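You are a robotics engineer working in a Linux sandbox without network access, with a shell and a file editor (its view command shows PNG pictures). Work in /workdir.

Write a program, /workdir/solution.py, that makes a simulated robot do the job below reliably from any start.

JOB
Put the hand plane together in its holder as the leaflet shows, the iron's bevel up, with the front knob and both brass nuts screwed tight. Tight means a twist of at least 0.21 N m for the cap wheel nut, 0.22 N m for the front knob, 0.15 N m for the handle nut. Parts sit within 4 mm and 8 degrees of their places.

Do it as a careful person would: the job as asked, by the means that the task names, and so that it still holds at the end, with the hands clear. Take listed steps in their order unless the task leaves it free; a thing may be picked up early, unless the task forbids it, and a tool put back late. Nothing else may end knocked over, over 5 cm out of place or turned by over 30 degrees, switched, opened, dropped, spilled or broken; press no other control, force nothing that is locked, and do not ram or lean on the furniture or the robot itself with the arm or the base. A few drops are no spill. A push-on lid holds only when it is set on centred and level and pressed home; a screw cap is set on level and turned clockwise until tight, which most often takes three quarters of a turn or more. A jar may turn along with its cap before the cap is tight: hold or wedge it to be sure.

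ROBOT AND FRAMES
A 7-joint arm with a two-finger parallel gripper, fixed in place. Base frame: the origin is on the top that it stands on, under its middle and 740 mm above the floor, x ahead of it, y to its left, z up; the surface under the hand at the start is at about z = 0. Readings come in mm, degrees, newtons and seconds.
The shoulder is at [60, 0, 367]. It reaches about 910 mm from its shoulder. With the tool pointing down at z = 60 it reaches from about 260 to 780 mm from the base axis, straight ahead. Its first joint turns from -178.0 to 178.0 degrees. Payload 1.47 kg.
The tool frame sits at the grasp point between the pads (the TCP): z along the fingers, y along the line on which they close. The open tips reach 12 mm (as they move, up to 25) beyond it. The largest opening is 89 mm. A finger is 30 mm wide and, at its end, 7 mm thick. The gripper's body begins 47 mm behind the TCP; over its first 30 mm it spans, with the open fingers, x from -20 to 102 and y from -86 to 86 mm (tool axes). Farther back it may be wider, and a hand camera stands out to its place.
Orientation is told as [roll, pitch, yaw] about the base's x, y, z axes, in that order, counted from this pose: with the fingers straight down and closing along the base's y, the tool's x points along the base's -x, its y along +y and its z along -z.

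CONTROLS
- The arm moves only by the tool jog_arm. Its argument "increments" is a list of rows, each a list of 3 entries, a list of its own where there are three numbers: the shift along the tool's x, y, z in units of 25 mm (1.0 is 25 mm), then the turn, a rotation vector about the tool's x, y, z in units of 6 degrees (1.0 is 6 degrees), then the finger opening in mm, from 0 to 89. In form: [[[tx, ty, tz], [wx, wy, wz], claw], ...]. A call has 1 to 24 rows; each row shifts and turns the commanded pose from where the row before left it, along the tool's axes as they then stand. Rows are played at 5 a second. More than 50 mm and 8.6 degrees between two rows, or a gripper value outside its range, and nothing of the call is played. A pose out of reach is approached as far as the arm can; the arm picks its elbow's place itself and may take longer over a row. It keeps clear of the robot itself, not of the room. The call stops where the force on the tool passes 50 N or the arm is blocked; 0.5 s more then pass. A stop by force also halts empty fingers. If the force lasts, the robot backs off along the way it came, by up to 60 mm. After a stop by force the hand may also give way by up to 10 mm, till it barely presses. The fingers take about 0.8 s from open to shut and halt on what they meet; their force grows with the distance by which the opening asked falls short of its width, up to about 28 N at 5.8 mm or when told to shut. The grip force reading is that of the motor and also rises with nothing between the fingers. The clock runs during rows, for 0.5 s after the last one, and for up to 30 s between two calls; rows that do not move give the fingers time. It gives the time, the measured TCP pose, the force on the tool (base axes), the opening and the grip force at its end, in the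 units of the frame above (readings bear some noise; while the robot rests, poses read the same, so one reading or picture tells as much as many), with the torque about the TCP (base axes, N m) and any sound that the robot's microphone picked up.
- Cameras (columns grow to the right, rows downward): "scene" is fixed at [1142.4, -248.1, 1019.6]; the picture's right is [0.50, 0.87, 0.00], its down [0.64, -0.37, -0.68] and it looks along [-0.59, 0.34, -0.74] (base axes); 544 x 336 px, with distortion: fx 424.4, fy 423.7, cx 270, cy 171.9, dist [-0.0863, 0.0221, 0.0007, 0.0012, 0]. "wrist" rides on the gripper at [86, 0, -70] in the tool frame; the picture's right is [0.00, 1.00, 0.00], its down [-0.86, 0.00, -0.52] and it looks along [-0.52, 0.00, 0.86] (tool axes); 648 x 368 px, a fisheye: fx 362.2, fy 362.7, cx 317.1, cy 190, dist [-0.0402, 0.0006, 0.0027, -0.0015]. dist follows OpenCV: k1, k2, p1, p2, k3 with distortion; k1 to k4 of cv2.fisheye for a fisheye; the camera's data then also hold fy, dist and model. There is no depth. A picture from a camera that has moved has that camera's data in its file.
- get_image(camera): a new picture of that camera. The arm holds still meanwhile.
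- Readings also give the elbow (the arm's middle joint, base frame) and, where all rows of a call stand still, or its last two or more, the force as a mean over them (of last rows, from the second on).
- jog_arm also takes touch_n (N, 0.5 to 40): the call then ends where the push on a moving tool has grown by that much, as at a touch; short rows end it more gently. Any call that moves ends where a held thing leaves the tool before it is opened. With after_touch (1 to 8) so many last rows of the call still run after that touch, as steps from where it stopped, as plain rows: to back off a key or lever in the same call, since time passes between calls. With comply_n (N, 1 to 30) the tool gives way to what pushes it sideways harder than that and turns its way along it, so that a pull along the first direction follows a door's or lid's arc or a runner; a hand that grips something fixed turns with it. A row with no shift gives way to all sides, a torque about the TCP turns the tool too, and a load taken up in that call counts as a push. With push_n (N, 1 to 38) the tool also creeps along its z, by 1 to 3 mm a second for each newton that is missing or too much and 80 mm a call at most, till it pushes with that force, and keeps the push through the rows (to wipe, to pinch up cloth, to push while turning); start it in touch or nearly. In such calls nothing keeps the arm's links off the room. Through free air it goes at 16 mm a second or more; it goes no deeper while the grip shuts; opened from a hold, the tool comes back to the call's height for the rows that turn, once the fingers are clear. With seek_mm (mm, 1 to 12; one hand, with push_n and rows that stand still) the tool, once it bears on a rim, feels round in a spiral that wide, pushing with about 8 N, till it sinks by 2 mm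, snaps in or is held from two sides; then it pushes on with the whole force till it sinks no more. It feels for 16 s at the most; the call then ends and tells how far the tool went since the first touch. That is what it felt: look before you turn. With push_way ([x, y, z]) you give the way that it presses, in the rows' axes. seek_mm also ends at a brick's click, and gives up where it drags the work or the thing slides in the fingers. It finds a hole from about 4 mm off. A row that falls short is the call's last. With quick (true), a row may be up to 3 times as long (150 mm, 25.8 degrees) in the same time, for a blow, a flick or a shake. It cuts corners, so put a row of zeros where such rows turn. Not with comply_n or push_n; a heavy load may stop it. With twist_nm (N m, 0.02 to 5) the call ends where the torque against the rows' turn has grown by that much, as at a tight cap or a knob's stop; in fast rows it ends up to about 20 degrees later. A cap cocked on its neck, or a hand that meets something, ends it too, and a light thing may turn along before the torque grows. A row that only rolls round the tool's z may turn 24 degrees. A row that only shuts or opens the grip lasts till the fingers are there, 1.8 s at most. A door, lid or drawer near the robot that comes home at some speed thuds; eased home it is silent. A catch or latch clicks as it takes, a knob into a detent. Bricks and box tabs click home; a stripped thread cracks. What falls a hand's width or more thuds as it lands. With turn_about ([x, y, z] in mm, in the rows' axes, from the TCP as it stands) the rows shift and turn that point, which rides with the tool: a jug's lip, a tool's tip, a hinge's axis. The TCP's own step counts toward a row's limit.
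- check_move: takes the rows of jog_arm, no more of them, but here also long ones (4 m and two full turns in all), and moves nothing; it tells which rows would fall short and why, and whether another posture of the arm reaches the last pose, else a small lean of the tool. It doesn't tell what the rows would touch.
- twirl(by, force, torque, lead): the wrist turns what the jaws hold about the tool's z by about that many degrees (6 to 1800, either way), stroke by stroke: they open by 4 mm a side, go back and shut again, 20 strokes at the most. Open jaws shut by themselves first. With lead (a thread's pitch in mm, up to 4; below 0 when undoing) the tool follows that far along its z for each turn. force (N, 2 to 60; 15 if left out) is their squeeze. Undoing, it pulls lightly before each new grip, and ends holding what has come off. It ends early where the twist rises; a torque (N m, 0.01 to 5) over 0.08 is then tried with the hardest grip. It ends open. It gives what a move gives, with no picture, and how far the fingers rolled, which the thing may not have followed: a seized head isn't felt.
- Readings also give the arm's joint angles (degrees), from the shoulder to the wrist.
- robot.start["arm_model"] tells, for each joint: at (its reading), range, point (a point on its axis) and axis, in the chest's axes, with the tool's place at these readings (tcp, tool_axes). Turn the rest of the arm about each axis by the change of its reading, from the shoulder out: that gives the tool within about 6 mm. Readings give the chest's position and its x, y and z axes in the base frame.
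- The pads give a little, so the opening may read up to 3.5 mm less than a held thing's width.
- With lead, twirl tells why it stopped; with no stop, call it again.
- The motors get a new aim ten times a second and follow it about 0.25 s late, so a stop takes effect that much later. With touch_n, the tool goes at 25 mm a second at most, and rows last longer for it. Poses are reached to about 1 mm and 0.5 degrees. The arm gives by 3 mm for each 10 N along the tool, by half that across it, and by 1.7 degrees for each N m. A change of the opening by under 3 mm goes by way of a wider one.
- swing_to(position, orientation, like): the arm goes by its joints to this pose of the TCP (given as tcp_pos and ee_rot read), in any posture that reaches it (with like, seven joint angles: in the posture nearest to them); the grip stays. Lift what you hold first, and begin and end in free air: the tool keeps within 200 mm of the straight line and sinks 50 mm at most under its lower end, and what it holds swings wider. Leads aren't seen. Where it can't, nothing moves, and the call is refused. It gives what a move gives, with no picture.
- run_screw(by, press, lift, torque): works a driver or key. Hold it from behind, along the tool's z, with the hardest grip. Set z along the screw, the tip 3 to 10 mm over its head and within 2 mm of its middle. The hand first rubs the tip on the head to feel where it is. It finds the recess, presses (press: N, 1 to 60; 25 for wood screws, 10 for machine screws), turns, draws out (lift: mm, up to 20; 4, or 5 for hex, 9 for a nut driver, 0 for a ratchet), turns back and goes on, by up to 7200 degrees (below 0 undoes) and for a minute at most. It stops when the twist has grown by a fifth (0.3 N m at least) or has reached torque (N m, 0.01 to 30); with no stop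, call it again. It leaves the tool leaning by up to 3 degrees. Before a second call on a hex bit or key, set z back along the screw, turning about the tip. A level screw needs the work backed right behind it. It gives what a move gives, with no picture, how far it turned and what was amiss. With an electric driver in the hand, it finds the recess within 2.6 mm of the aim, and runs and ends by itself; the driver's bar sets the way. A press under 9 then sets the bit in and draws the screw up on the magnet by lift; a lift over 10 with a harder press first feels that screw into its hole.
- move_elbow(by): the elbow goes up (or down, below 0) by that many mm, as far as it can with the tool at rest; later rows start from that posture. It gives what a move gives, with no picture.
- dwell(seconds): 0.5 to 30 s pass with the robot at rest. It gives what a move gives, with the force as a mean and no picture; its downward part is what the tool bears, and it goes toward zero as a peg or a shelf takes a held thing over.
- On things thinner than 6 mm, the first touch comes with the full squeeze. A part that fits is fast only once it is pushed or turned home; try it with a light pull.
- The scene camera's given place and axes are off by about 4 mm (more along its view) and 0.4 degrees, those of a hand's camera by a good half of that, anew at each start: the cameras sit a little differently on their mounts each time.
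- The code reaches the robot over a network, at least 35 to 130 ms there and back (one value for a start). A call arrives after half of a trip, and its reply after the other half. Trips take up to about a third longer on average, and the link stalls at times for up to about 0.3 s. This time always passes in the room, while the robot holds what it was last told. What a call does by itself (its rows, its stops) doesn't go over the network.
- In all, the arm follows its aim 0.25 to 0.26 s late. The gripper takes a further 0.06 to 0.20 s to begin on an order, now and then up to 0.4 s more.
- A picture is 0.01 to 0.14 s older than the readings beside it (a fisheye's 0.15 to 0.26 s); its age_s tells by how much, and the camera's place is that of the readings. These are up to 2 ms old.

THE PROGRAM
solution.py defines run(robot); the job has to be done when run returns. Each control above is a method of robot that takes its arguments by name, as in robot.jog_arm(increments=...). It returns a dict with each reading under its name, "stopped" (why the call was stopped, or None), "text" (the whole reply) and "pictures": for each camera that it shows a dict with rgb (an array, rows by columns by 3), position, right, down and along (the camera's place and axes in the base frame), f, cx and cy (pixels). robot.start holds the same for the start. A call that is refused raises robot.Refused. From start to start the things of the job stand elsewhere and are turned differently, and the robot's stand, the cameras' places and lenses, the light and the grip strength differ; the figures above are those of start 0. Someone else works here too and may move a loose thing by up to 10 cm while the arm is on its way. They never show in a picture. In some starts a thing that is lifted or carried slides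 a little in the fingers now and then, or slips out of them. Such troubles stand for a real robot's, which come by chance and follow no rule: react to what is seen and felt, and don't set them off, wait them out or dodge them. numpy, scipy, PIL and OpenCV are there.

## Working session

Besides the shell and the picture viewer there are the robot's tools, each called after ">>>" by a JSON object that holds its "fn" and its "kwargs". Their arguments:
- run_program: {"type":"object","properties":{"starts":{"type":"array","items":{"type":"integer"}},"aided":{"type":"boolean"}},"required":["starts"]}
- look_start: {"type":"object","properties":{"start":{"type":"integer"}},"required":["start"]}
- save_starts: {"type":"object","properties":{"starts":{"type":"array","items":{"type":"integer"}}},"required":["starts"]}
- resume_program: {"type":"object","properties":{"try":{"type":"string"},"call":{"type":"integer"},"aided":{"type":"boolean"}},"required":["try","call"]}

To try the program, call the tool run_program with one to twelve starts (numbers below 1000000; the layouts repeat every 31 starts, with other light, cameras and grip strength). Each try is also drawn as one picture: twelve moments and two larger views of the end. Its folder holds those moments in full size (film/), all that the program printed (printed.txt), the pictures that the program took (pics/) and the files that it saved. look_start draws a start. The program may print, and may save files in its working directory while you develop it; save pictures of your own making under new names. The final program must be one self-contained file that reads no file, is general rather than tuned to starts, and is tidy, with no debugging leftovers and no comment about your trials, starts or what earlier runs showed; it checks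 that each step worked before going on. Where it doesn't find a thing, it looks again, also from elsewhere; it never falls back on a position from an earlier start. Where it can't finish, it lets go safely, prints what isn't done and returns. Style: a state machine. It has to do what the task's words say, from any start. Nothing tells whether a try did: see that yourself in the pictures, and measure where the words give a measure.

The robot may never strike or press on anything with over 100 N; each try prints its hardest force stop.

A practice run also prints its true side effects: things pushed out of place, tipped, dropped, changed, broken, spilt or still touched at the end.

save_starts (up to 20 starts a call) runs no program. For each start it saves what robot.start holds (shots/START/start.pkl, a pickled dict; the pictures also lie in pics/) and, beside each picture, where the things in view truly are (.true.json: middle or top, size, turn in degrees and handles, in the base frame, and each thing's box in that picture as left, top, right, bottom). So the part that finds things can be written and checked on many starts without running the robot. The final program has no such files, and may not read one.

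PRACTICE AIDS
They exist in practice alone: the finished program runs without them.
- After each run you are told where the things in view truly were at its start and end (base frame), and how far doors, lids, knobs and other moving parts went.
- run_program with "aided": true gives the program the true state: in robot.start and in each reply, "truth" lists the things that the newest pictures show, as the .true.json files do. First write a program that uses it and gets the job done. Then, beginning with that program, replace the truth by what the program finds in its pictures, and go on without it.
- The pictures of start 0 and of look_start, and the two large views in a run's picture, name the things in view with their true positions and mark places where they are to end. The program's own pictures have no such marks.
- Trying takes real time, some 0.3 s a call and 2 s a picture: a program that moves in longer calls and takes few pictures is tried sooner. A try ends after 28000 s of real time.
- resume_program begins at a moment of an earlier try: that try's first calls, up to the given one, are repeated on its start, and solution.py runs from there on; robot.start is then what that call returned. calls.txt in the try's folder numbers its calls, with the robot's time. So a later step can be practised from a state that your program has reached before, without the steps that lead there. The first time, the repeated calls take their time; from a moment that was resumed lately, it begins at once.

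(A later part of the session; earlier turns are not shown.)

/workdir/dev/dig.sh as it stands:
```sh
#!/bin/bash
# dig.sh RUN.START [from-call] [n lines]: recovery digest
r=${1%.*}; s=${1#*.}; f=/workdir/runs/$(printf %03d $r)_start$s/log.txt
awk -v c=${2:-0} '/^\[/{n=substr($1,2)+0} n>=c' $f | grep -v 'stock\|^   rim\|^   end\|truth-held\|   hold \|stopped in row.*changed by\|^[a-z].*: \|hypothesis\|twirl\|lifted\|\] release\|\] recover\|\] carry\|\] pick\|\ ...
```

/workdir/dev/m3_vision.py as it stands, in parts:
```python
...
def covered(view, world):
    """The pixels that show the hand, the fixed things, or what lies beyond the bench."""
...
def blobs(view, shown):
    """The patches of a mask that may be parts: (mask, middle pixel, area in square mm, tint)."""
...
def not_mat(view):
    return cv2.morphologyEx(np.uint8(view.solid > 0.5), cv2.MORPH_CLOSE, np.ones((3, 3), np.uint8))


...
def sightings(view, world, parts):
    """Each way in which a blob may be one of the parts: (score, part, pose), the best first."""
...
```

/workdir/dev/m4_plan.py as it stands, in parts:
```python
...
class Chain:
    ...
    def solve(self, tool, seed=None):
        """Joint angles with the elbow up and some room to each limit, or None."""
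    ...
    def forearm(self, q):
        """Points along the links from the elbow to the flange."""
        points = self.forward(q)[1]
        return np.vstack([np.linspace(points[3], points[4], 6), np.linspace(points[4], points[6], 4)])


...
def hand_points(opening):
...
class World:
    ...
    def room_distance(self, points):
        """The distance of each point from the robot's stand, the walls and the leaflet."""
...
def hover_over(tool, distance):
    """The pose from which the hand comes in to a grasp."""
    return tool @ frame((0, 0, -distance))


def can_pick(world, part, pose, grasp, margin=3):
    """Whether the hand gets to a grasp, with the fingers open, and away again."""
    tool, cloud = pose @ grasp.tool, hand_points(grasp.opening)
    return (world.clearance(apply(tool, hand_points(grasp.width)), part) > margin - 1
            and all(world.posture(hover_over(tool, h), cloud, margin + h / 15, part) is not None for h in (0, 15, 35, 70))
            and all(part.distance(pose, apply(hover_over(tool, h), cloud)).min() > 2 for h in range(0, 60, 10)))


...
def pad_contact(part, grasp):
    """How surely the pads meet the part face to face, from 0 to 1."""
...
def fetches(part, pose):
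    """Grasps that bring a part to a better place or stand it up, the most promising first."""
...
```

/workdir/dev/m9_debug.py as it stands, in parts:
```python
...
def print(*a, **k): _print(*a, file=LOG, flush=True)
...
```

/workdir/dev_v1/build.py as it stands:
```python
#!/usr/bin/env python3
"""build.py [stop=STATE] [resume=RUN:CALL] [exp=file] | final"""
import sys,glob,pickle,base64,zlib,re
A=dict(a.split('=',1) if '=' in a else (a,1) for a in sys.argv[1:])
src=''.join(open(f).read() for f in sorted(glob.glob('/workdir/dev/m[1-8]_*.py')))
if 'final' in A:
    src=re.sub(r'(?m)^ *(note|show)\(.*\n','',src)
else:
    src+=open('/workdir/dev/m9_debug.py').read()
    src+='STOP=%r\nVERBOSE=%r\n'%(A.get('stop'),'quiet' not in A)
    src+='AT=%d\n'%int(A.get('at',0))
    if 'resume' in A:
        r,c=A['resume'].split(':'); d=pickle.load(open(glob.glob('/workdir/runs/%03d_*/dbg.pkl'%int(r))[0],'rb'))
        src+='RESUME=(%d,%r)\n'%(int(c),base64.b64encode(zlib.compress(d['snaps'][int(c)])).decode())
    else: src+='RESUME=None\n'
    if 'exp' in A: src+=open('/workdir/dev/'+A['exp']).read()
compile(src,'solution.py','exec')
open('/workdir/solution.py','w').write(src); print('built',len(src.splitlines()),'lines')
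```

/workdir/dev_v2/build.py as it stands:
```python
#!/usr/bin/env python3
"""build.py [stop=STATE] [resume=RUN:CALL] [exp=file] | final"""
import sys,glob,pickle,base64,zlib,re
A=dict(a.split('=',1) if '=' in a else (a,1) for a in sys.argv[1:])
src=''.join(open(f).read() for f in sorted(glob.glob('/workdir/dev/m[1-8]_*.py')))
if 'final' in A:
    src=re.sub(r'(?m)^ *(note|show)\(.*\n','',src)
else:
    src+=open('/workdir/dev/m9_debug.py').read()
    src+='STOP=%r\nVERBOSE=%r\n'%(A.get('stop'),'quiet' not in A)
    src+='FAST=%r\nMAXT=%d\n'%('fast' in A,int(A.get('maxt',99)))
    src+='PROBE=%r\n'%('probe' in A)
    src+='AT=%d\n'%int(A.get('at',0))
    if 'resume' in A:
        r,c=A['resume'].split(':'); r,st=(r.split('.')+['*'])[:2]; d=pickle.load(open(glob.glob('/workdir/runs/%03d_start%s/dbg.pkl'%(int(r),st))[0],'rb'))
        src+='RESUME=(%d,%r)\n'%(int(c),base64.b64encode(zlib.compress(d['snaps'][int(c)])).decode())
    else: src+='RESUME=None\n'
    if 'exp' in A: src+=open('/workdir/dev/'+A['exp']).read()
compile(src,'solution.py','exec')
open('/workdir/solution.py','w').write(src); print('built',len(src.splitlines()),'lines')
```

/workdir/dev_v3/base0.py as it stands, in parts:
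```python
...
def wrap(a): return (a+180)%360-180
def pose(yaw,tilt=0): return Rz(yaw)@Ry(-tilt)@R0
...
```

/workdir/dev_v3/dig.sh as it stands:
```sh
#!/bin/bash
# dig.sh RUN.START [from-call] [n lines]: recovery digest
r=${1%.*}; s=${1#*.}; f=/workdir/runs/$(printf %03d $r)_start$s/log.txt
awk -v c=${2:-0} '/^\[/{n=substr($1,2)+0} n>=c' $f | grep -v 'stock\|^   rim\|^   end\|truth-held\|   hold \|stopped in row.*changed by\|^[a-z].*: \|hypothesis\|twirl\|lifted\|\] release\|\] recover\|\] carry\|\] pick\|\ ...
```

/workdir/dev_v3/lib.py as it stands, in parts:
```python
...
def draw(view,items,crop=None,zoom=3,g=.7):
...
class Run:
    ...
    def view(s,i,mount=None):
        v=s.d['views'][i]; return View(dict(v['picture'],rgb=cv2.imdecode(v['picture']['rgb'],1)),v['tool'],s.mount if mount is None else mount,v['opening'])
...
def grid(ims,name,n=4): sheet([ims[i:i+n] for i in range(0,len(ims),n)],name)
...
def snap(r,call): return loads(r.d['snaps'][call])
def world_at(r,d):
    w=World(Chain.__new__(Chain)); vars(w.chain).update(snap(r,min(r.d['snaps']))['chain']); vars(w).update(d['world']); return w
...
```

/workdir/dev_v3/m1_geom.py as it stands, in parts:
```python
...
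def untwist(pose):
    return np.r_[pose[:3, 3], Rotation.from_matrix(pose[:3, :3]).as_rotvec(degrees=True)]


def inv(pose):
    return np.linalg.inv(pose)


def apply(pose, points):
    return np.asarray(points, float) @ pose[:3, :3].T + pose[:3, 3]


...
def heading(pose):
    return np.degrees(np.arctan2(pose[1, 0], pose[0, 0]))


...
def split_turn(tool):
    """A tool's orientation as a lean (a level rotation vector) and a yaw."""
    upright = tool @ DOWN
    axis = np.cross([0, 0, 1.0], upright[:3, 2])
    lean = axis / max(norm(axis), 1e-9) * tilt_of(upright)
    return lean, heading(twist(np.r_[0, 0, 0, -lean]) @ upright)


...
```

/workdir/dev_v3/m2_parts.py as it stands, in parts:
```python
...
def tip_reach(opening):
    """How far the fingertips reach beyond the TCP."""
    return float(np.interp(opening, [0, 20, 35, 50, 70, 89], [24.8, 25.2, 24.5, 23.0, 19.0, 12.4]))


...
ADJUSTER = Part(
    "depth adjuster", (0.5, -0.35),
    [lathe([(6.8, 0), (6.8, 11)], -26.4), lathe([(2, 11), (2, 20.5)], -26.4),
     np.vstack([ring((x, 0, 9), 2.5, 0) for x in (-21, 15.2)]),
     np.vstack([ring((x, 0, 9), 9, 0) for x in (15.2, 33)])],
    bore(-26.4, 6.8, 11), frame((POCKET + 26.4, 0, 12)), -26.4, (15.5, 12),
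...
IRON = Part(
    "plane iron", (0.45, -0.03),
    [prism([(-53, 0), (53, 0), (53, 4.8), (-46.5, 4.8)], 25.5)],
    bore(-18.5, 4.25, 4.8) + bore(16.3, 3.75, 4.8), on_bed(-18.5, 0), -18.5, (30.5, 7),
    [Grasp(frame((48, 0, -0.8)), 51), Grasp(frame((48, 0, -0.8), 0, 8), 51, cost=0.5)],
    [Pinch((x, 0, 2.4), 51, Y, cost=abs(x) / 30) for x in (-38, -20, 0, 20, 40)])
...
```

```bash
cd /workdir/dev; ./dig.sh 25.6 20 48 150; echo; ./dig.sh 25.8 20 42 150; echo; ./dig.sh 25.12 20 50 150
```

```text
[29 t=63 v10] calibrate depth adjuster
   calibrated 6 3 35 [ 0.38  1.12 -1.17 -0.2  -0.04  0.17] [350.13 349.87] -0.00
   studs 0.82 0.04
[53 t=118 v19] approach depth adjuster
   grasp True w 18 lean 14.00 cost 0.00 stood True
      truth depth adjuster [296.0, 249.0, 10.0] -42.0 0 [0.0, 21.0]
   located [295.99 249.27] -41.23 0.65
   located [296.42 248.82] -41.42 0.64
   gripped 17.80 24.40 [-0.6, 0.3, 0.5] [-0.31  0.38  0.09 -0.01  0.3  -0.02]
      truth depth adjuster [297.0, 249.0, 10.0] -41.0 1 [0.0, 21.0]
[65 t=142 v22] insert depth adjuster
      truth depth adjuster [380.0, 350.0, 22.0] 0.0 0 [12.0, 33.0]
   seated [ 0.22  0.43  0.57  0.1  -0.08  0.72] 0.62 3
[89 t=175 v29] approach plane iron
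   grasp False w 51 lean 9.00 cost 7.59 stood True
      truth plane iron [21.0, 273.0, 16.0] -13.0 0 [14.0, 19.0]
   located [ 20.85 273.36] -13.27 0.97
   located [ 20.67 273.39] -13.24 0.95
    #103 stopped stopped in row 2: the held thing left the tool; the commanded pose is now the measured one
   gripped 0.00 19.70 [0.7, -0.8, 3.5] [ 0.4   2.3  -9.8  -0.3  -0.04 -0.24]
   TROUBLE pick plane iron the fingers did not close on it
[106 t=202 v31] search plane iron
      truth plane iron [18.0, 259.0, 17.0] -6.0 0 [14.0, 19.0]
   examine [ 12.1  248.68  10.  ]
   found 0.77 32 33 34
[117 t=224 v35] resume plane iron
[117 t=224 v35] approach plane iron
[117 t=224 v35] nudge plane iron
   push [-331.69  -44.44   42.3 ] [-331.68 -104.44   42.3 ]
    #120 stopped stopped in row 20: the force on the tool changed b
[121 t=242 v35] search plane iron
      truth plane iron [19.0, 231.0, 11.0] -5.0 19 [0.0, 21.0]
   examine [ 21.17 231.91  10.  ]
   found 0.95 36 37 38
[130 t=259 v39] resume plane iron
[130 t=259 v39] approach plane iron
[130 t=259 v39] nudge plane iron
   TROUBLE nudge plane iron the hand does not get to it
[132 t=263 v39] search plane iron
   examine [ 15.6  227.07  10.  ]
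   found 0.84 40 41 42
[141 t=276 v43] resume plane iron
[141 t=276 v43] approach plane iron
[141 t=276 v43] nudge plane iron
   TROUBLE nudge plane iron the hand does not get to it
[143 t=281 v43] search plane iron
   examine [ 15.78 227.51  10.  ]
   found 0.94 44 45 46

[34 t=67 v13] approach depth adjuster
   grasp True w 18 lean 14.00 cost 0.00 stood True
      truth depth adjuster [394.0, 250.0, 10.0] -39.0 0 [0.0, 21.0]
   located [943.75 148.18] 179.00 0.86
[37 t=77 v14] approach depth adjuster
[37 t=77 v14] nudge depth adjuster
   TROUBLE nudge depth adjuster the hand does not get to it
[39 t=87 v14] search depth adjuster
   examine [400.19 245.47  10.  ]
   found 0.82 17 18 19
[56 t=122 v20] resume depth adjuster
[56 t=122 v20] approach depth adjuster
   grasp True w 18 lean 14.00 cost 0.00 stood True
   located [947.16 158.73] 178.02 0.62
[58 t=129 v21] approach depth adjuster
[58 t=129 v21] nudge depth adjuster
   TROUBLE nudge depth adjuster the hand does not get to it
[60 t=138 v21] search depth adjuster
   examine [400.74 245.16  10.  ]
   found 0.85 24 25 26
[78 t=174 v27] resume depth adjuster
[78 t=174 v27] approach depth adjuster
   grasp True w 18 lean 14.00 cost 0.00 stood True
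[80 t=181 v28] search depth adjuster
   examine [398.66 246.68  10.  ]
   found 0.82 28 29 30 31 32 33
[98 t=219 v34] resume depth adjuster
[98 t=219 v34] approach depth adjuster
   grasp True w 18 lean 14.00 cost 0.00 stood True
   located [935.16 151.24] 177.38 0.62
[100 t=227 v35] approach depth adjuster
[100 t=227 v35] nudge depth adjuster
   TROUBLE nudge depth adjuster the hand does not get to it
[102 t=235 v35] search depth adjuster
   examine [401.15 245.16  10.  ]
   found 0.83 38 39 40
[121 t=272 v41] resume depth adjuster
[121 t=272 v41] approach depth adjuster
   grasp True w 18 lean 14.00 cost 0.00 stood True
   located [938.81 148.38] 177.63 0.62
[123 t=279 v42] approach depth adjuster
[123 t=279 v42] nudge depth adjuster

[33 t=63 v13] approach depth adjuster
   grasp True w 18 lean 14.00 cost 0.00 stood True
      truth depth adjuster [356.0, 158.0, 10.0] -82.0 0 [0.0, 21.0]
[36 t=72 v14] search depth adjuster
   examine [356.57 151.45  10.  ]
   found 0.83 15 16 17
[47 t=100 v18] resume depth adjuster
[47 t=100 v18] approach depth adjuster
   grasp True w 18 lean 14.00 cost 0.00 stood True
[49 t=106 v19] search depth adjuster
   examine [356.17 151.51  10.  ]
   found 0.83 20 21 22
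[60 t=134 v23] resume depth adjuster
[60 t=134 v23] approach depth adjuster
   grasp True w 18 lean 14.00 cost 0.00 stood True
[62 t=141 v24] search depth adjuster
   examine [356.64 151.45  10.  ]
   found 0.82 25 26 27
[73 t=169 v28] resume depth adjuster
[73 t=169 v28] approach depth adjuster
   grasp True w 18 lean 14.00 cost 0.00 stood True
[75 t=175 v29] search depth adjuster
   examine [356.53 151.29  10.  ]
   found 0.82 30 31 32
[86 t=203 v33] resume depth adjuster
[86 t=203 v33] approach depth adjuster
   grasp True w 18 lean 14.00 cost 0.00 stood True
[88 t=209 v34] search depth adjuster
   examine [356.62 151.42  10.  ]
   found 0.86 35 36 37
[99 t=237 v38] resume depth adjuster
[99 t=237 v38] approach depth adjuster
   grasp True w 18 lean 14.00 cost 0.00 stood True
[101 t=243 v39] search depth adjuster
   examine [356.51 151.34  10.  ]
   found 0.83 40 41 42
[112 t=271 v43] resume depth adjuster
[112 t=271 v43] approach depth adjuster
   grasp True w 18 lean 14.00 cost 0.00 stood True
[114 t=277 v44] search depth adjuster
   examine [356.5  151.78  10.  ]
   found 0.81 45 46 47
[126 t=307 v48] resume depth adjuster
[126 t=307 v48] approach depth adjuster
   grasp True w 18 lean 14.00 cost 0.00 stood True
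[128 t=313 v49] search depth adjuster
   examine [356.24 151.43  10.  ]
   found 0.82 50 51 52
[139 t=341 v53] resume depth adjuster
[139 t=341 v53] approach depth adjuster
```

```bash
cd /workdir/dev; cat > t15.py <<'E'
from lib import *
ims=[]
for n,i,c in (('25.8',13,37),('25.12',13,36),('25.12',18,49)):
    r=Run(n); v=r.view(i); d=snap(r,max(k for k in r.d['snaps'] if k<c)); w=world_at(r,d)
    S=sightings(v,w,[ADJUSTER]); print(n,[(round(s[0],2),s[2][:2,3].round(0),round(heading(s[2]))) for s in S])
    im=draw(v,[(ADJUSTER.pieces,[],w.loose[ADJUSTER],(255,0,0))]+[(ADJUSTER.pieces,[],s[2],(0,0,255)) for s in S[:1]],zoom=1)
    h=covered(v,w); m=not_mat(v); ims+= [im, np.dstack([m*255,h*160,h*0]).astype(np.uint8)]
    print([(b[1].round(0),round(b[2]),b[3].round(2)) for b in blobs(v,m&(1-h))])
grid(ims,'o',2)
E
python3 t15.py
```

```text
25.8 [(np.float64(0.56), array([946., 148.]), 179), (np.float64(0.51), array([944., 149.]), 2), (np.float64(0.47), array([527.,  98.]), 107), (np.float64(0.46), array([607., 230.]), -7), (np.float64(0.42), array([398., 248.]), -43), (np.float64(0.35), array([527., 102.]), -81), (np.float64(0.35), array([614., 229.]), 165), (np.float64(0.31), array([440.,  96.]), -64), (np.float64(0.24), array([437.,  95.]), 117), (np.float64(0.19), array([405., 241.]), 133)]
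[(array([323., 120.]), 664, array([ 0.29, -0.13,  0.05], dtype=float32)), (array([210., 237.]), 302, array([ 0.17, -0.41, -0.49], dtype=float32)), (array([444., 278.]), 997, array([ 0.73, -0.31, -0.93], dtype=float32)), (array([288., 289.]), 620, array([ 0.29, -0.25,  0.49], dtype=float32)), (array([561., 309.]), 3054, array([ 0.75, -0.33, -0.86], dtype=float32)), (array([468., 362.]), 608, array([ 0.33, -0.09, -1.74], dtype=float32))]
25.12 [(np.float64(0.37), array([357., 154.]), -76), (np.float64(0.18), array([358., 145.]), 103)]
[(array([44., 35.]), 2436, array([ 0.31, -0.02, -0.46], dtype=float32)), (array([309., 120.]), 655, array([ 0.24, -0.07, -0.03], dtype=float32)), (array([140., 125.]), 823, array([ 0.38, -0.42, -0.27], dtype=float32)), (array([484., 192.]), 841, array([0.22, 0.01, 0.18], dtype=float32)), (array([587., 232.]), 2114, array([ 0.63, -0.25, -0.89], dtype=float32))]
25.12 [(np.float64(0.34), array([356., 155.]), -75), (np.float64(0.23), array([358., 147.]), 103)]
[(array([48., 34.]), 2570, array([ 0.31, -0.02, -0.45], dtype=float32)), (array([315., 120.]), 652, array([ 0.23, -0.07, -0.01], dtype=float32)), (array([145., 124.]), 820, array([ 0.38, -0.42, -0.25], dtype=float32)), (array([487., 193.]), 836, array([0.22, 0.01, 0.15], dtype=float32)), (array([589., 234.]), 2096, array([ 0.63, -0.25, -0.89], dtype=float32))]
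(1113, 1302, 3)
```

View /workdir/pics/o.png

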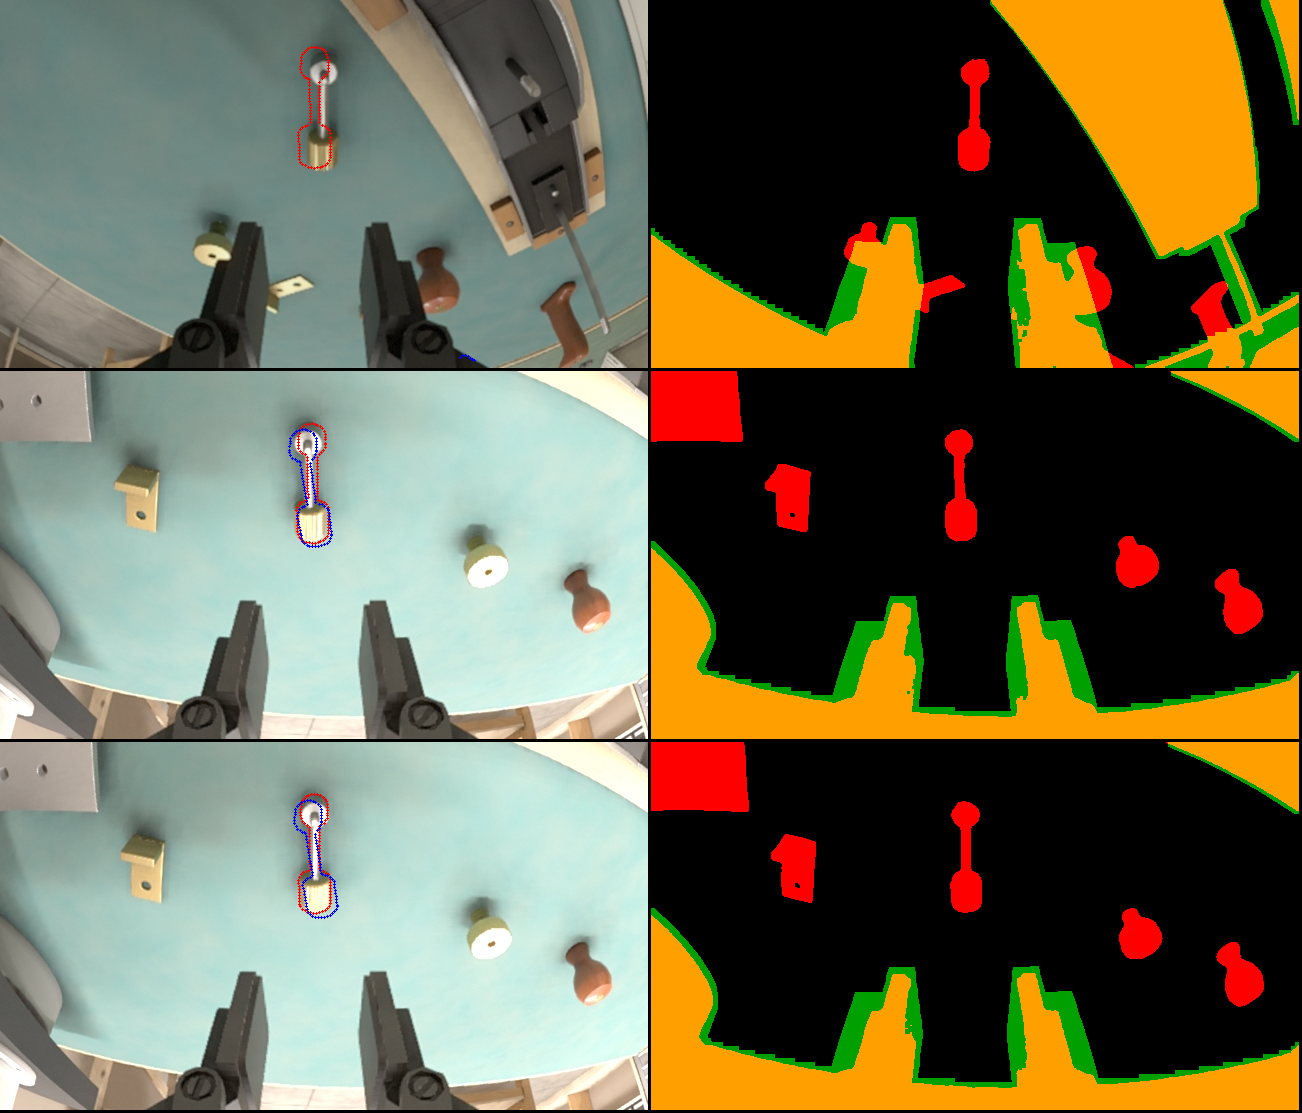

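```bash
cd /workdir/dev; cat > t15.py <<'E'
from lib import *
r=Run('25.6'); d=snap(r,89); w=world_at(r,d); p=IRON; pose=w.loose[p]
k=min(c for c in r.d['snaps'] if c>89); g=snap(r,k)['job']['grasp']
print('used',apply(g.tool,(0,0,tip_reach(51))),g.opening,pad_contact(p,g),split_turn(pose@g.tool))
n=0
for g in fetches(p,pose):
    if can_pick(w,p,pose,g,3):
        print('%.1f'%g.cost,apply(g.tool,(0,0,tip_reach(51))),g.opening,'%.2f'%pad_contact(p,g),split_turn(g.tool)[0],w.chain.solve(pose@g.tool).round()); n+=1
        if n>9: break
grid([draw(r.view(i),[(p.pieces,p.marks,pose,(255,0,0))],zoom=1) for i in (29,30,31,32)],'o',2)
E
python3 t15.py; grep -A12 "^\[9[0-9] .*pick" ../runs/025_start6/log.txt | cut -c1-200; sed -n 98,107p ../runs/025_start6/calls.txt
```

```text
used [-38.    -0.78  -2.54] 66 0.5790690449248382 (array([-8.77,  2.02,  0.  ]), np.float64(-12.96484914635888))
7.6 [-38.    -0.78  -2.54] 66 0.58 [-9. -0.  0.] [ 98.  20.   6. 156.   9.  13. -73.]
7.6 [-38.    -0.78  -2.54] 66 0.58 [-9.  0.  0.] [ 98.  20.   6. 156.   9.  13. 107.]
8.3 [-38.    -1.1   -4.51] 59 0.91 [-9.  0.  0.] [ 98.  20.   6. 156.   9.  12. 107.]
8.3 [-38.    -1.1   -4.51] 59 0.91 [-9. -0.  0.] [ 98.  20.   6. 156.   9.  12. -73.]
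8.4 [-18.8   -1.1   -4.41] 59 1.00 [-9.05 -9.92  0.  ] [109.  21.  -5. 153.  -9.  19. -53.]
8.4 [-18.8   -1.1   -4.41] 59 1.00 [-9.05 -9.92  0.  ] [109.  21.  -5. 153.  -9.  19. 127.]
8.9 [-19.49  -0.47  -0.52] 59 0.53 [-9.05 -9.92  0.  ] [109.  20.  -5. 153.  -9.  19. -53.]
8.9 [-19.49  -0.47  -0.52] 59 0.53 [-9.05 -9.92  0.  ] [109.  20.  -5. 153.  -9.  19. 127.]
(742, 1302, 3)
[92 t=186 v30] pick plane iron
   located [ 20.67 273.39] -13.24 0.95
    #103 stopped stopped in row 2: the held thing left the tool; the commanded pose is now the measured one
   gripped 0.00 19.70 [0.7, -0.8, 3.5] [ 0.4   2.3  -9.8  -0.3  -0.04 -0.24]
   TROUBLE pick plane iron the fingers did not close on it
plane iron: the fingers did not close on it
[103 t=198 v31] recover plane iron
[106 t=202 v31] search plane iron
      truth plane iron [18.0, 259.0, 17.0] -6.0 0 [14.0, 19.0]
   examine [ 12.1  248.68  10.  ]
   exam 0
      hypothesis tilt 5 yaw -6 low 12.2 share 0.66 iou 0.85 [ 18.38 258.91  17.78]
      hypothesis tilt 178 yaw 175 low 9.6 share 0.49 iou 0.86 [ 18.66 258.5   14.38]
98 193.1 s jog_arm
99 193.9 s jog_arm
100 194.7 s jog_arm
101 195.4 s jog_arm
102 196.2 s jog_arm
103 198.1 s jog_arm
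104 199.0 s jog_arm
105 200.2 s jog_arm
106 202.5 s jog_arm
107 208.1 s jog_arm
```

View /workdir/pics/o.png

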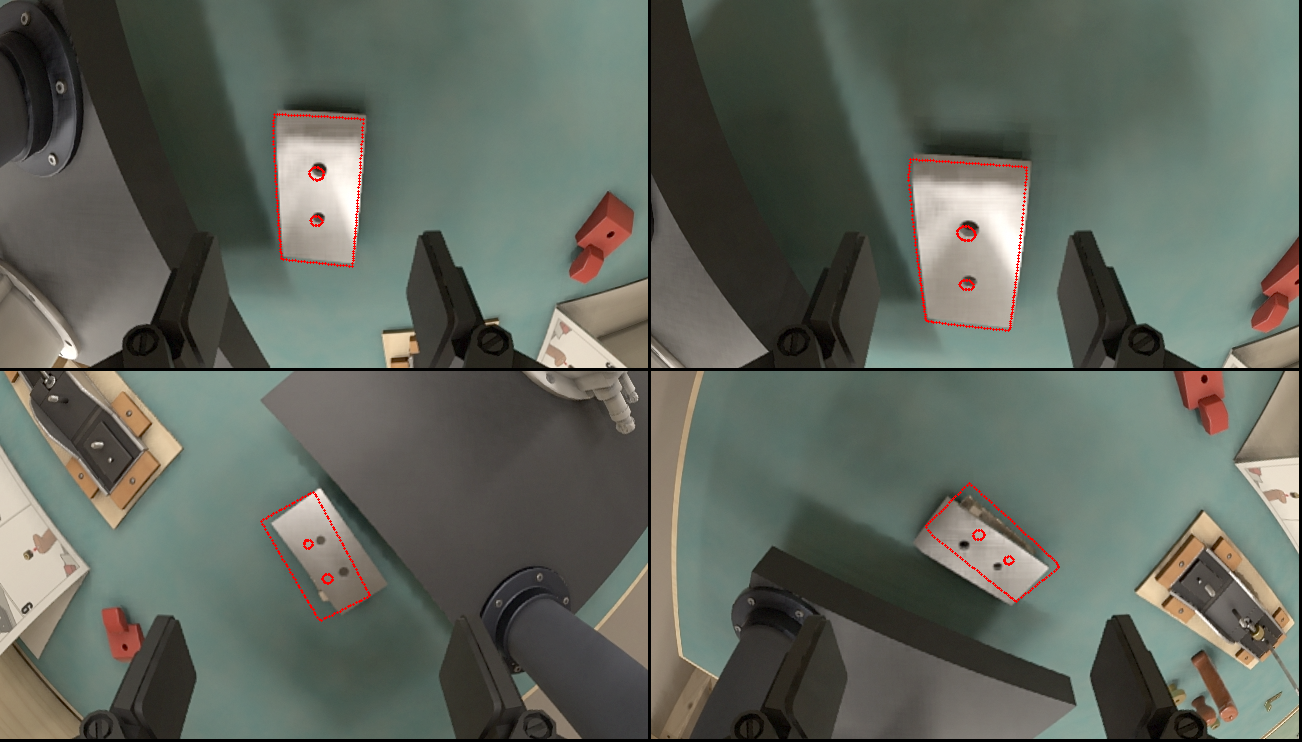

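```bash
cd /workdir/dev; cat > x3.py <<'E'
def EXPERIMENT(job):
    arm, w = job.arm, job.world
    pose = w.loose[IRON]
    def ask(tool, opening):
        s = untwist(inv(arm.tool) @ tool); h = untwist(inv(arm.tool) @ hover_over(tool, 40))
        o = job.robot.r.check_move(increments=[[(h[:3] / 25).tolist(), (h[3:] / 6).tolist(), opening]] + [[[0, 0, 0.2], [0, 0, 0], opening]] * 8)
        return o['text'][:260].replace('\n', ' | ')
    seen = 0
    for g in fetches(IRON, pose):
        t = pose @ g.tool
        if abs(wrap(split_turn(t)[1] - split_turn(arm.tool)[1])) < 90 and can_pick(w, IRON, pose, g, 3):
            c = w.room_distance(apply(t, hand_points(g.opening))).min()
            print('%.1f' % g.cost, apply(g.tool, (0, 0, tip_reach(51))).round(), g.opening, split_turn(g.tool)[0].round(), 'room %.1f' % c, 'arm %.0f' % w.room_distance(w.chain.forearm(w.chain.solve(t))).min(), ask(t, g.opening))
            seen += 1
            if seen > 24: break
E
./build.py resume=25.6:92 exp=x3.py
```

```text
built 1959 lines
```

>>> {"fn": "resume_program", "kwargs": {"try": "025_start6", "call": 92}}

```text
start 6: the program ran to its end; ended at 188 s after 10 calls; force stops 0; side effects: none; picture: runs/026_start6/film.png
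truly, at the start (base frame, mm): depth adjuster middle [296.0, 249.0, 10.0], turned -42.0 degrees; plane iron middle [21.0, 273.0, 16.0], turned -13.0 degrees; lever cap middle [98.0, 487.0, 10.0], turned -33.0 degrees; mouth lever middle [758.0, 270.0, 10.0], turned 53.0 degrees; plane handle middle [389.0, 262.0, 50.0], turned 170.0 degrees; cap wheel nut middle [379.0, 203.0, 14.0], turned -157.0 degrees; front knob middle [479.0, 197.0, 27.0], turned 27.0 degrees; handle nut middle [609.0, 164.0, 8.0], turned 35.0 degrees; plane body middle [350.0, 350.0, 67.0], turned 0.0 degrees; leaflet middle [384.0, 565.0, 133.0], turned 2.0 degrees; iron rest middle [22.0, 273.0, 7.0], turned -13.0 degrees
truly, at the end (base frame, mm): depth adjuster middle [380.0, 350.0, 22.0], turned 0.0 degrees; plane iron middle [21.0, 273.0, 16.0], turned -13.0 degrees; lever cap middle [98.0, 487.0, 10.0], turned -33.0 degrees; mouth lever middle [758.0, 270.0, 10.0], turned 53.0 degrees; plane handle middle [389.0, 262.0, 50.0], turned 170.0 degrees; cap wheel nut middle [379.0, 203.0, 14.0], turned -157.0 degrees; front knob middle [479.0, 197.0, 27.0], turned 27.0 degrees; handle nut middle [609.0, 164.0, 8.0], turned 35.0 degrees; iron rest middle [22.0, 273.0, 7.0], turned -13.0 degrees; plane body middle [350.0, 350.0, 67.0], turned 0.0 degrees
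END calls 92 t 0 pictures 3 cpu 3 ; FITTED 1 troubles 0
```

```bash
cd /workdir/runs; cut -c1-290 026_start6/log.txt
```

```text
6.9 [-19.  -1.  -2.] 66 [ -9. -10.   0.] room 4.8 arm 65 would fall short: row 9 (row 9: the arm would meet the robot's body; short by 4.0 mm and 0.0 degrees; no clear posture reaches the last pose from here; it does with the tool turned by [-14.0, 3.0, -3.0] degrees about the base axes)
7.2 [-38.  -1.  -6.] 66 [-9. -0.  0.] room 4.9 arm 76 would fall short: row 9 (row 9: the arm would meet the robot's body; short by 7.0 mm and 0.0 degrees; no clear posture reaches the last pose from here; it does with the tool turned by [-15.0, 3.0, 0.0] degrees about the base axes)
7.3 [-18.  -1.  -5.] 66 [ -9. -10.   0.] room 4.0 arm 65 would fall short: row 9 (row 9: the arm would meet the robot's body; short by 7.0 mm and 0.0 degrees; no clear posture reaches the last pose from here; it does with the tool turned by [-14.0, 3.0, -3.0] degrees about the base axes)
7.6 [-38.  -1.  -3.] 66 [-9. -0.  0.] room 5.5 arm 76 would fall short: row 9 (row 9: the arm would meet the robot's body; short by 3.0 mm and 0.0 degrees; no clear posture reaches the last pose from here; it does with the tool turned by [-15.0, 3.0, 0.0] degrees about the base axes)
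8.2 [-20.  -1.  -5.] 59 [-9. -0.  0.] room 3.1 arm 86 would fall short: row 8, 9 (row 8: the arm would meet the robot's body; short by 6.0 mm and 0.0 degrees; no clear posture reaches the last pose from here; it does with the tool turned by [-15.0, 3.0, 0.0] degrees about the base axes)
8.3 [-38.  -1.  -5.] 59 [-9. -0.  0.] room 7.2 arm 76 would fall short: row 9 (row 9: the arm would meet the robot's body; short by 5.0 mm and 0.0 degrees; no clear posture reaches the last pose from here; it does with the tool turned by [-15.0, 3.0, 0.0] degrees about the base axes)
8.4 [-19.  -1.  -4.] 59 [ -9. -10.   0.] room 6.3 arm 65 would fall short: row 9 (row 9: the arm would meet the robot's body; short by 7.0 mm and 0.0 degrees; no clear posture reaches the last pose from here; it does with the tool turned by [-14.0, 3.0, -3.0] degrees about the base axes)
8.9 [-19.  -0.  -1.] 59 [ -9. -10.   0.] room 7.0 arm 65 every row is in reach
9.4 [-39.  -1.  -4.] 59 [-9. 10.  0.] room 4.1 arm 88 would fall short: row 8, 9 (row 8: the arm would meet the robot's body; short by 7.0 mm and 0.0 degrees; no clear posture reaches the last pose from here; it does with the tool turned by [-14.0, 3.0, 3.0] degrees about the base axes)
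10.3 [-39.  -0.  -1.] 59 [-9. 10.  0.] room 4.6 arm 88 would fall short: row 8, 9 (row 8: the arm would meet the robot's body; short by 3.0 mm and 0.0 degrees; no clear posture reaches the last pose from here; it does with the tool turned by [-14.0, 3.0, 3.0] degrees about the base axes)
END calls 92 t 0 pictures 3 cpu 3
FITTED 1 troubles 0
```

```bash
cd /workdir/dev; for s in 7 11 13; do echo "== $s"; c=$(grep -m1 "approach mouth lever" ../runs/025_start$s/log.txt | sed 's/^\[\([0-9]*\).*/\1/'); ./dig.sh 25.$s $c 400 140 | grep -v "located\|resume\|examine\|\] approach" | head -75; done
```

```text
== 7
   grasp True w 22 lean 0.00 cost 0.00 stood True
      truth mouth lever [624.0, -387.0, 10.0] -49.0 0 [0.0, 20.0]
   gripped 22.10 28.70 [1.4, -0.7, -0.2] [ 0.4   0.08  0.41  0.1  -0.2   0.11]
      truth mouth lever [624.0, -388.0, 10.0] -49.0 0 [0.0, 20.0]
   DROPPED at 1 of 16 [ 577.7 -354.   101. ] plane [208.75 -91.78 101.  ]
[289 t=486 v69] search mouth lever
      truth mouth lever [627.0, -395.0, 10.0] -50.0 0 [0.0, 20.0]
   found 0.89 72 73 74
   grasp True w 22 lean 0.00 cost 0.00 stood True
   gripped 22.00 27.80 [0.1, 0.3, 0.7] [-0.09  0.29  0.21 -0.1  -0.1  -0.12]
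[321 t=542 v78] insert mouth lever
      truth mouth lever [413.0, -59.0, 28.0] -46.0 0 [18.0, 38.0]
   seated [ 0.79  0.71  0.58  0.1  -0.33 -0.52] 0.77 3
   grasp True w 38 lean 0.00 cost 0.00 stood True
      truth front knob [472.0, -361.0, 27.0] -74.0 0 [0.0, 53.0]
   gripped 36.80 27.80 [-0.1, -0.8, 0.3] [-0.15  0.31 -0.1  -0.1  -0.1   0.1 ]
   DROPPED at 8 of 10 [418.6 -66.  125.4] plane [-107.35   -0.49  125.4 ]
[366 t=598 v88] search front knob
      truth front knob [122.0, -252.0, 17.0] 103.0 80 [-14.0, 49.0]
   found 0.16 88 89 90 91 92 93
   found 0.94 94 95 96
   grasp False w 38 lean 10.00 cost 2.85 stood False
   gripped 36.90 27.60 [0.1, 0.3, 0.8] [-0.53 -0.01 -0.11 -0.13 -0.    0.38]
      truth front knob [122.0, -252.0, 17.0] 104.0 81 [-14.0, 48.0]
[409 t=670 v99] put_down front knob
   put down [ 0.11 -0.85 -0.73  0.05  0.3  -0.16] tilt 4.78 low 0.54
[417 t=685 v100] search front knob
      truth front knob [264.0, -417.0, 27.0] 68.0 0 [0.0, 53.0]
   found 0.99 101 102 103
   grasp True w 38 lean 0.00 cost 0.00 stood True
   gripped 36.40 28.10 [0.2, -0.2, 0.7] [ 0.3   0.08 -0.4   0.   -0.1   0.  ]
[442 t=731 v107] insert front knob
   turned 100.00
      truth front knob [420.0, -67.0, 53.0] -74.0 0 [27.0, 80.0]
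   seated [ 0.07  0.34  0.49 -0.06 -0.99  0.  ] 0.44 3
   TROUBLE inspect front knob it is not seen in its seat
[476 t=792 v113] search front knob
   found 0.88 113 114 115 116 117 118
   grasp False w 23.70 lean 20.00 cost 1.67 stood True
      truth plane handle [776.0, -363.0, 50.0] -25.0 0 [0.0, 100.0]
   gripped 23.90 28.10 [-1.3, -0.8, 0.1] [ 0.54  0.08  0.05 -0.09  0.    0.24]
[524 t=870 v125] put_down plane handle
   put down [ 0.6   0.57  0.11 -0.01 -0.    0.02] tilt 0.00 low 0.10
   grasp True w 24 lean 0.00 cost 0.00 stood True
      truth plane handle [410.0, -354.0, 50.0] -25.0 0 [0.0, 100.0]
   gripped 24.30 27.80 [0.7, 0.8, -0.3] [-0.37  0.05  0.11 -0.1   0.3  -0.03]
    #552 jog_arm {} t: 918.0 | tcp_pos: [545.4, -235.1, 250.8] | ee_rot: [-0.1, 0.2, -92.1] | mean force: [0.08, 0.06, 0.0] | moment: [-0.01
   DROPPED at 39 of 47 [ 545.4 -235.1  250.7] plane [101.87 -30.5  250.7 ]
[555 t=922 v129] search plane handle
      truth plane handle [452.0, -272.0, 12.0] -72.0 90 [0.0, 24.0]
   found 0.74 129 130 131 132 133 134
   grasp False w 35.30 lean 30.01 cost 5.10 stood False
   TROUBLE pick plane handle the fingers met something on the way to it
[584 t=981 v136] search plane handle
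      truth plane handle [451.0, -272.0, 12.0] -73.0 90 [0.0, 24.0]
   found 0.74 136 137 138 139 140 141
   grasp False w 35.30 lean 30.00 cost 5.03 stood False
   TROUBLE pick plane handle the fingers met something on the way to it
[610 t=1038 v143] search plane handle
      truth plane handle [450.0, -271.0, 12.0] -74.0 90 [0.0, 24.0]
   found 0.74 143 144 145 146 147 148
   grasp False w 56.60 lean 20.00 cost 5.31 stood False
   gripped 58.10 27.50 [0.0, 0.8, -0.1] [ 0.07 -0.48  0.48  0.12 -0.4  -0.22]
      truth plane handle [451.0, -271.0, 12.0] -73.0 90 [0.0, 24.0]
[638 t=1094 v151] put_down plane handle
   put down [-2.22  1.31  0.11  0.3   0.33  0.08] tilt 0.33 low 1.90
[647 t=1110 v152] search plane handle
      truth plane handle [388.0, -333.0, 50.0] -74.0 0 [0.0, 100.0]
   found 0.89 153 154 155
   grasp True w 24 lean 0.00 cost 0.00 stood True
   gripped 23.80 27.80 [1.0, -0.3, 0.5] [-0.4   0.11 -0.19 -0.4   0.   -0.06]
[675 t=1168 v159] insert plane handle
      truth plane handle [570.0, -216.0, 68.0] -45.0 0 [18.0, 118.0]
   seated [ 0.22  0.61  0.98  0.36 -0.21  0.2 ] 0.59 3
   grasp True w 21 lean 0.00 cost 0.00 stood True
== 11
   grasp False w 21.60 lean 10.00 cost 0.83 stood True
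      truth mouth lever [749.0, 185.0, 10.0] -172.0 0 [0.0, 20.0]
   gripped 21.90 28.30 [0.3, -0.3, 0.5] [ 0.09  0.15 -0.04 -0.27  0.   -0.18]
[232 t=368 v57] put_down mouth lever
   put down [1.35 0.13 0.03 0.07 0.2  0.17] tilt 0.22 low 0.04
   grasp True w 22 lean 0.00 cost 0.00 stood True
      truth mouth lever [531.0, 90.0, 10.0] -142.0 0 [0.0, 20.0]
   gripped 22.10 28.00 [0.0, 0.2, -0.4] [-0.06  0.21 -0.49  0.1  -0.2  -0.39]
      truth mouth lever [531.0, 90.0, 10.0] -141.0 0 [0.0, 20.0]
   DROPPED at 6 of 20 [484.2 150.1 100.1] plane [-15.78 -99.65 100.1 ]
[260 t=408 v61] search mouth lever
      truth mouth lever [471.0, 141.0, 10.0] -74.0 0 [0.0, 20.0]
   found 0.91 64 65 66
   grasp True w 22 lean 0.00 cost 0.00 stood True
   gripped 22.20 27.80 [-0.3, 1.0, 0.1] [ 0.16  0.11  0.21 -0.1   0.2  -0.18]
[289 t=459 v70] insert mouth lever
      truth mouth lever [383.0, 250.0, 28.0] 0.0 0 [18.0, 38.0]
   seated [ 0.77  0.    0.94  0.06 -0.63  0.47] 0.81 3
   grasp True w 38 lean 0.00 cost 0.00 stood True
      truth front knob [666.0, 148.0, 27.0] -8.0 0 [0.0, 53.0]
   gripped 37.20 27.80 [-0.4, -0.1, 0.7] [ 0.6  -0.47 -0.6  -0.1  -0.3  -0.1 ]
      truth front knob [667.0, 149.0, 27.0] -9.0 0 [0.0, 53.0]
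   DROPPED at 6 of 11 [446.7 163.1 124. ] plane [-53.28 -86.65 124.  ]
[333 t=512 v80] search front knob
      truth front knob [450.0, 162.0, 27.0] -63.0 0 [0.0, 53.0]
   found 0.97 80 81 82 83 84 85
   grasp True w 38 lean 0.00 cost 0.00 stood True
   gripped 37.40 27.80 [-0.1, -0.6, -0.4] [-0.32  0.19  0.4   0.2  -0.1   0.07]
[361 t=562 v89] insert front knob
   turned 100.00
      truth front knob [395.0, 250.0, 53.0] 109.0 0 [27.0, 80.0]
   seated [-0.26  0.35  1.15 -0.2  -0.66  0.  ] 0.40 3
   TROUBLE inspect front knob it is not seen in its seat
[393 t=611 v95] search front knob
   found 0.86 95 96 97 98 99 100
   grasp False w 23.70 lean 10.00 cost 0.83 stood True
      truth plane handle [720.0, 310.0, 50.0] -149.0 0 [0.0, 100.0]
   gripped 24.10 27.70 [-0.3, -0.5, 0.0] [ 0.49 -0.19 -0.34 -0.06 -0.1   0.34]
[434 t=679 v107] put_down plane handle
   put down [ 1.36  0.96  0.24 -0.08 -0.2  -0.1 ] tilt 0.22 low -0.12
   grasp True w 24 lean 0.00 cost 0.00 stood True
      truth plane handle [531.0, 64.0, 50.0] -149.0 0 [0.0, 100.0]
   gripped 24.20 27.80 [-0.3, -0.2, -0.7] [ 0.37 -0.13 -0.19 -0.2  -0.    0.04]
    #452 jog_arm {} t: 707.5 | tcp_pos: [595.3, 230.2, 250.3] | ee_rot: [0.1, 0.3, -15.7] | mean force: [0.1, 0.22, 0.19] | moment: [0.01, -
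   DROPPED at 19 of 23 [595.3 230.1 250.3] plane [ 95.32 -19.64 250.3 ]
[455 t=712 v111] search plane handle
      truth plane handle [580.0, 161.0, 20.0] -5.0 99 [0.0, 40.0]
   found 0.83 111 112 113 114 115 116
   grasp False w 35.30 lean 40.06 cost 5.73 stood False
   TROUBLE pick plane handle the fingers met something on the way to it
[484 t=770 v118] search plane handle
      truth plane handle [580.0, 166.0, 20.0] -3.0 100 [0.0, 41.0]
   found 0.82 118 119 120 121 122 123
   grasp False w 56.60 lean 30.00 cost 5.85 stood False
   gripped 58.20 27.80 [0.8, 0.2, 0.4] [ 0.34  0.14 -0.27 -0.03  0.   -0.09]
      truth plane handle [581.0, 166.0, 20.0] -2.0 100 [0.0, 41.0]
[507 t=822 v126] put_down plane handle
   put down [-0.41 -0.17 -0.26 -0.08  0.28  0.24] tilt 0.37 low 0.20
[516 t=837 v127] search plane handle
      truth plane handle [529.0, 65.0, 50.0] 27.0 0 [0.0, 100.0]
   found 0.91 128 129 130
   grasp True w 24 lean 0.00 cost 0.00 stood True
   gripped 24.10 28.20 [0.3, 0.0, -0.4] [-0.01 -0.23 -0.79  0.1  -0.2   0.22]
[545 t=904 v134] insert plane handle
      truth plane handle [606.0, 250.0, 68.0] 0.0 0 [18.0, 118.0]
   seated [ 0.37  0.26  1.33  0.46 -0.17  0.15] 0.58 3
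   grasp True w 21 lean 0.00 cost 0.00 stood True
      truth handle nut [667.0, 41.0, 8.0] -46.0 0 [0.0, 15.0]
   gripped 20.90 28.40 [-0.9, 0.0, -0.3] [-0.05 -0.23 -0.15  0.1   0.1   0.3 ]
   DROPPED at 1 of 9 [665.3  42.3 151.1] plane [ 165.33 -207.44  151.1 ]
[588 t=963 v144] search handle nut
      truth handle nut [671.0, 34.0, 11.0] -132.0 90 [-2.0, 23.0]
   found 0.88 145 146 147
   grasp False w 20.30 lean 60.00 cost 5.72 stood False
   gripped 20.60 28.20 [0.0, 0.0, 0.3] [-0.16  0.42  0.3   0.23 -0.1   0.1 ]
== 13
   grasp True w 22 lean 0.00 cost 0.00 stood True
      truth mouth lever [362.0, -147.0, 10.0] -164.0 0 [0.0, 20.0]
   gripped 22.00 27.60 [-0.2, 1.4, -0.1] [ 0.45 -0.1   0.51 -0.1  -0.1   0.21]
   DROPPED at 4 of 17 [382.8 -81.3 100.7] plane [ -21.81 -136.83  100.7 ]
[281 t=444 v69] search mouth lever
      truth mouth lever [374.0, -93.0, 10.0] -137.0 0 [0.0, 20.0]
   found 0.94 70 71 72
   grasp True w 22 lean 0.00 cost 0.00 stood True
   gripped 21.90 27.80 [-0.2, 0.6, 0.3] [ 0.05  0.05 -0.39 -0.4   0.1  -0.02]
      truth mouth lever [374.0, -94.0, 10.0] -137.0 0 [0.0, 20.0]
[303 t=487 v76] insert mouth lever
      truth mouth lever [412.0, 82.0, 28.0] -45.0 0 [18.0, 38.0]
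   seated [ 0.33  0.21  0.14 -0.04 -0.07  0.39] 0.73 3
   grasp True w 38 lean 0.00 cost 0.00 stood True
      truth front knob [517.0, -227.0, 27.0] -121.0 0 [0.0, 53.0]
   gripped 37.40 28.00 [-0.6, -0.2, 0.4] [ 0.22 -0.22 -0.2   0.   -0.1   0.2 ]
      truth front knob [518.0, -227.0, 27.0] -121.0 0 [0.0, 53.0]
   DROPPED at 3 of 10 [ 463.8 -110.7  123. ] plane [  56.24 -100.29  123.  ]
[345 t=537 v86] search front knob
      truth front knob [472.0, -138.0, 27.0] -143.0 0 [0.0, 53.0]
   found 0.98 89 90 91
   grasp True w 38 lean 0.00 cost 0.00 stood True
   gripped 37.10 27.70 [0.6, 0.5, 0.1] [-0.35 -0.07 -0.3  -0.1   0.1  -0.2 ]
      truth front knob [472.0, -138.0, 27.0] -144.0 0 [0.0, 53.0]
[379 t=591 v95] insert front knob
   turned 100.00
      truth front knob [420.0, 74.0, 53.0] 45.0 0 [27.0, 80.0]
   seated [-0.02  0.04 -0.48 -0.47 -1.76  0.  ] 0.46 3
   TROUBLE inspect front knob it is not seen in its seat
[407 t=643 v101] search front knob
   found 0.86 101 102 103 104 105 106
   grasp True w 24 lean 0.00 cost 0.00 stood True
      truth plane handle [743.0, -187.0, 50.0] 135.0 0 [0.0, 100.0]
   gripped 24.10 28.50 [-0.1, -0.1, -0.5] [ 0.04  0.22  0.01 -0.2   0.   -0.09]
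      truth plane handle [743.0, -188.0, 50.0] 135.0 0 [0.0, 100.0]
   TROUBLE carry plane handle there is no way to its seat
[442 t=705 v113] put_down plane handle
   put down [-0.63 -1.44 -0.   -0.   -0.    0.4 ] tilt 0.00 low 0.00
   grasp True w 24 lean 0.00 cost 0.00 stood True
      truth plane handle [453.0, -253.0, 50.0] 134.0 0 [0.0, 100.0]
   gripped 24.00 27.70 [-0.1, 1.4, -0.1] [ 0.41 -0.15  0.51  0.1  -0.   -0.24]
    #463 jog_arm {} t: 731.9 | tcp_pos: [460.6, -246.8, 250.3] | ee_rot: [-0.1, -0.1, 142.1] | mean force: [-0.41, -0.21, 0.0] | moment: [0.
   DROPPED at 3 of 27 [ 460.6 -246.8  250.2] plane [ 150.27 -198.74  250.2 ]
[466 t=736 v117] search plane handle
      truth plane handle [456.0, -246.0, 50.0] 143.0 0 [0.0, 100.0]
   found 0.86 118 119 120
   grasp True w 24 lean 0.00 cost 0.00 stood True
   gripped 23.90 28.00 [0.2, -0.1, 0.6] [0.52 0.03 0.01 0.2  0.2  0.2 ]
[492 t=786 v124] insert plane handle
      truth plane handle [570.0, -75.0, 68.0] -45.0 0 [18.0, 118.0]
   seated [ 0.45  0.93  0.87  0.19 -0.4   0.18] 0.75 3
   grasp True w 21 lean 0.00 cost 0.00 stood True
      truth handle nut [619.0, -249.0, 8.0] -85.0 0 [0.0, 15.0]
   gripped 20.80 27.60 [-0.5, 0.1, -0.2] [-0.22  0.69  0.25  0.    0.   -0.2 ]
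      truth handle nut [618.0, -249.0, 8.0] -84.0 0 [0.0, 15.0]
    #529 jog_arm {} t: 839.9 | tcp_pos: [570.5, -76.0, 190.1] | ee_rot: [0.1, 0.0, 44.8] | mean force: [-0.08, 0.28, 0.36] | moment: [0.02, 
   DROPPED at 7 of 9 [570.5 -76.1 190.1] plane [107.16  -0.35 190.1 ]
[532 t=844 v134] search handle nut
      truth handle nut [652.0, -132.0, 8.0] -22.0 180 [0.0, 15.0]
   found 0.23 134 135 136 137 138 139
   found 0.93 140 141 142
   grasp True w 21 lean 0.00 cost 0.00 stood True
   gripped 20.80 27.90 [0.8, 0.1, 1.7] [ 0.93 -0.41 -0.45  0.2   0.2   0.02]
[572 t=916 v146] insert handle nut
   turned 100.00
      truth handle nut [570.0, -75.0, 125.0] 161.0 180 [118.0, 133.0]
   seated [-0.09 -0.4   0.29 -0.54 -0.14  0.  ] 0.87 3
The plane is assembled.
END calls 598 t 965.0 pictures 151 cpu 69
FITTED 8 troubles 2
```

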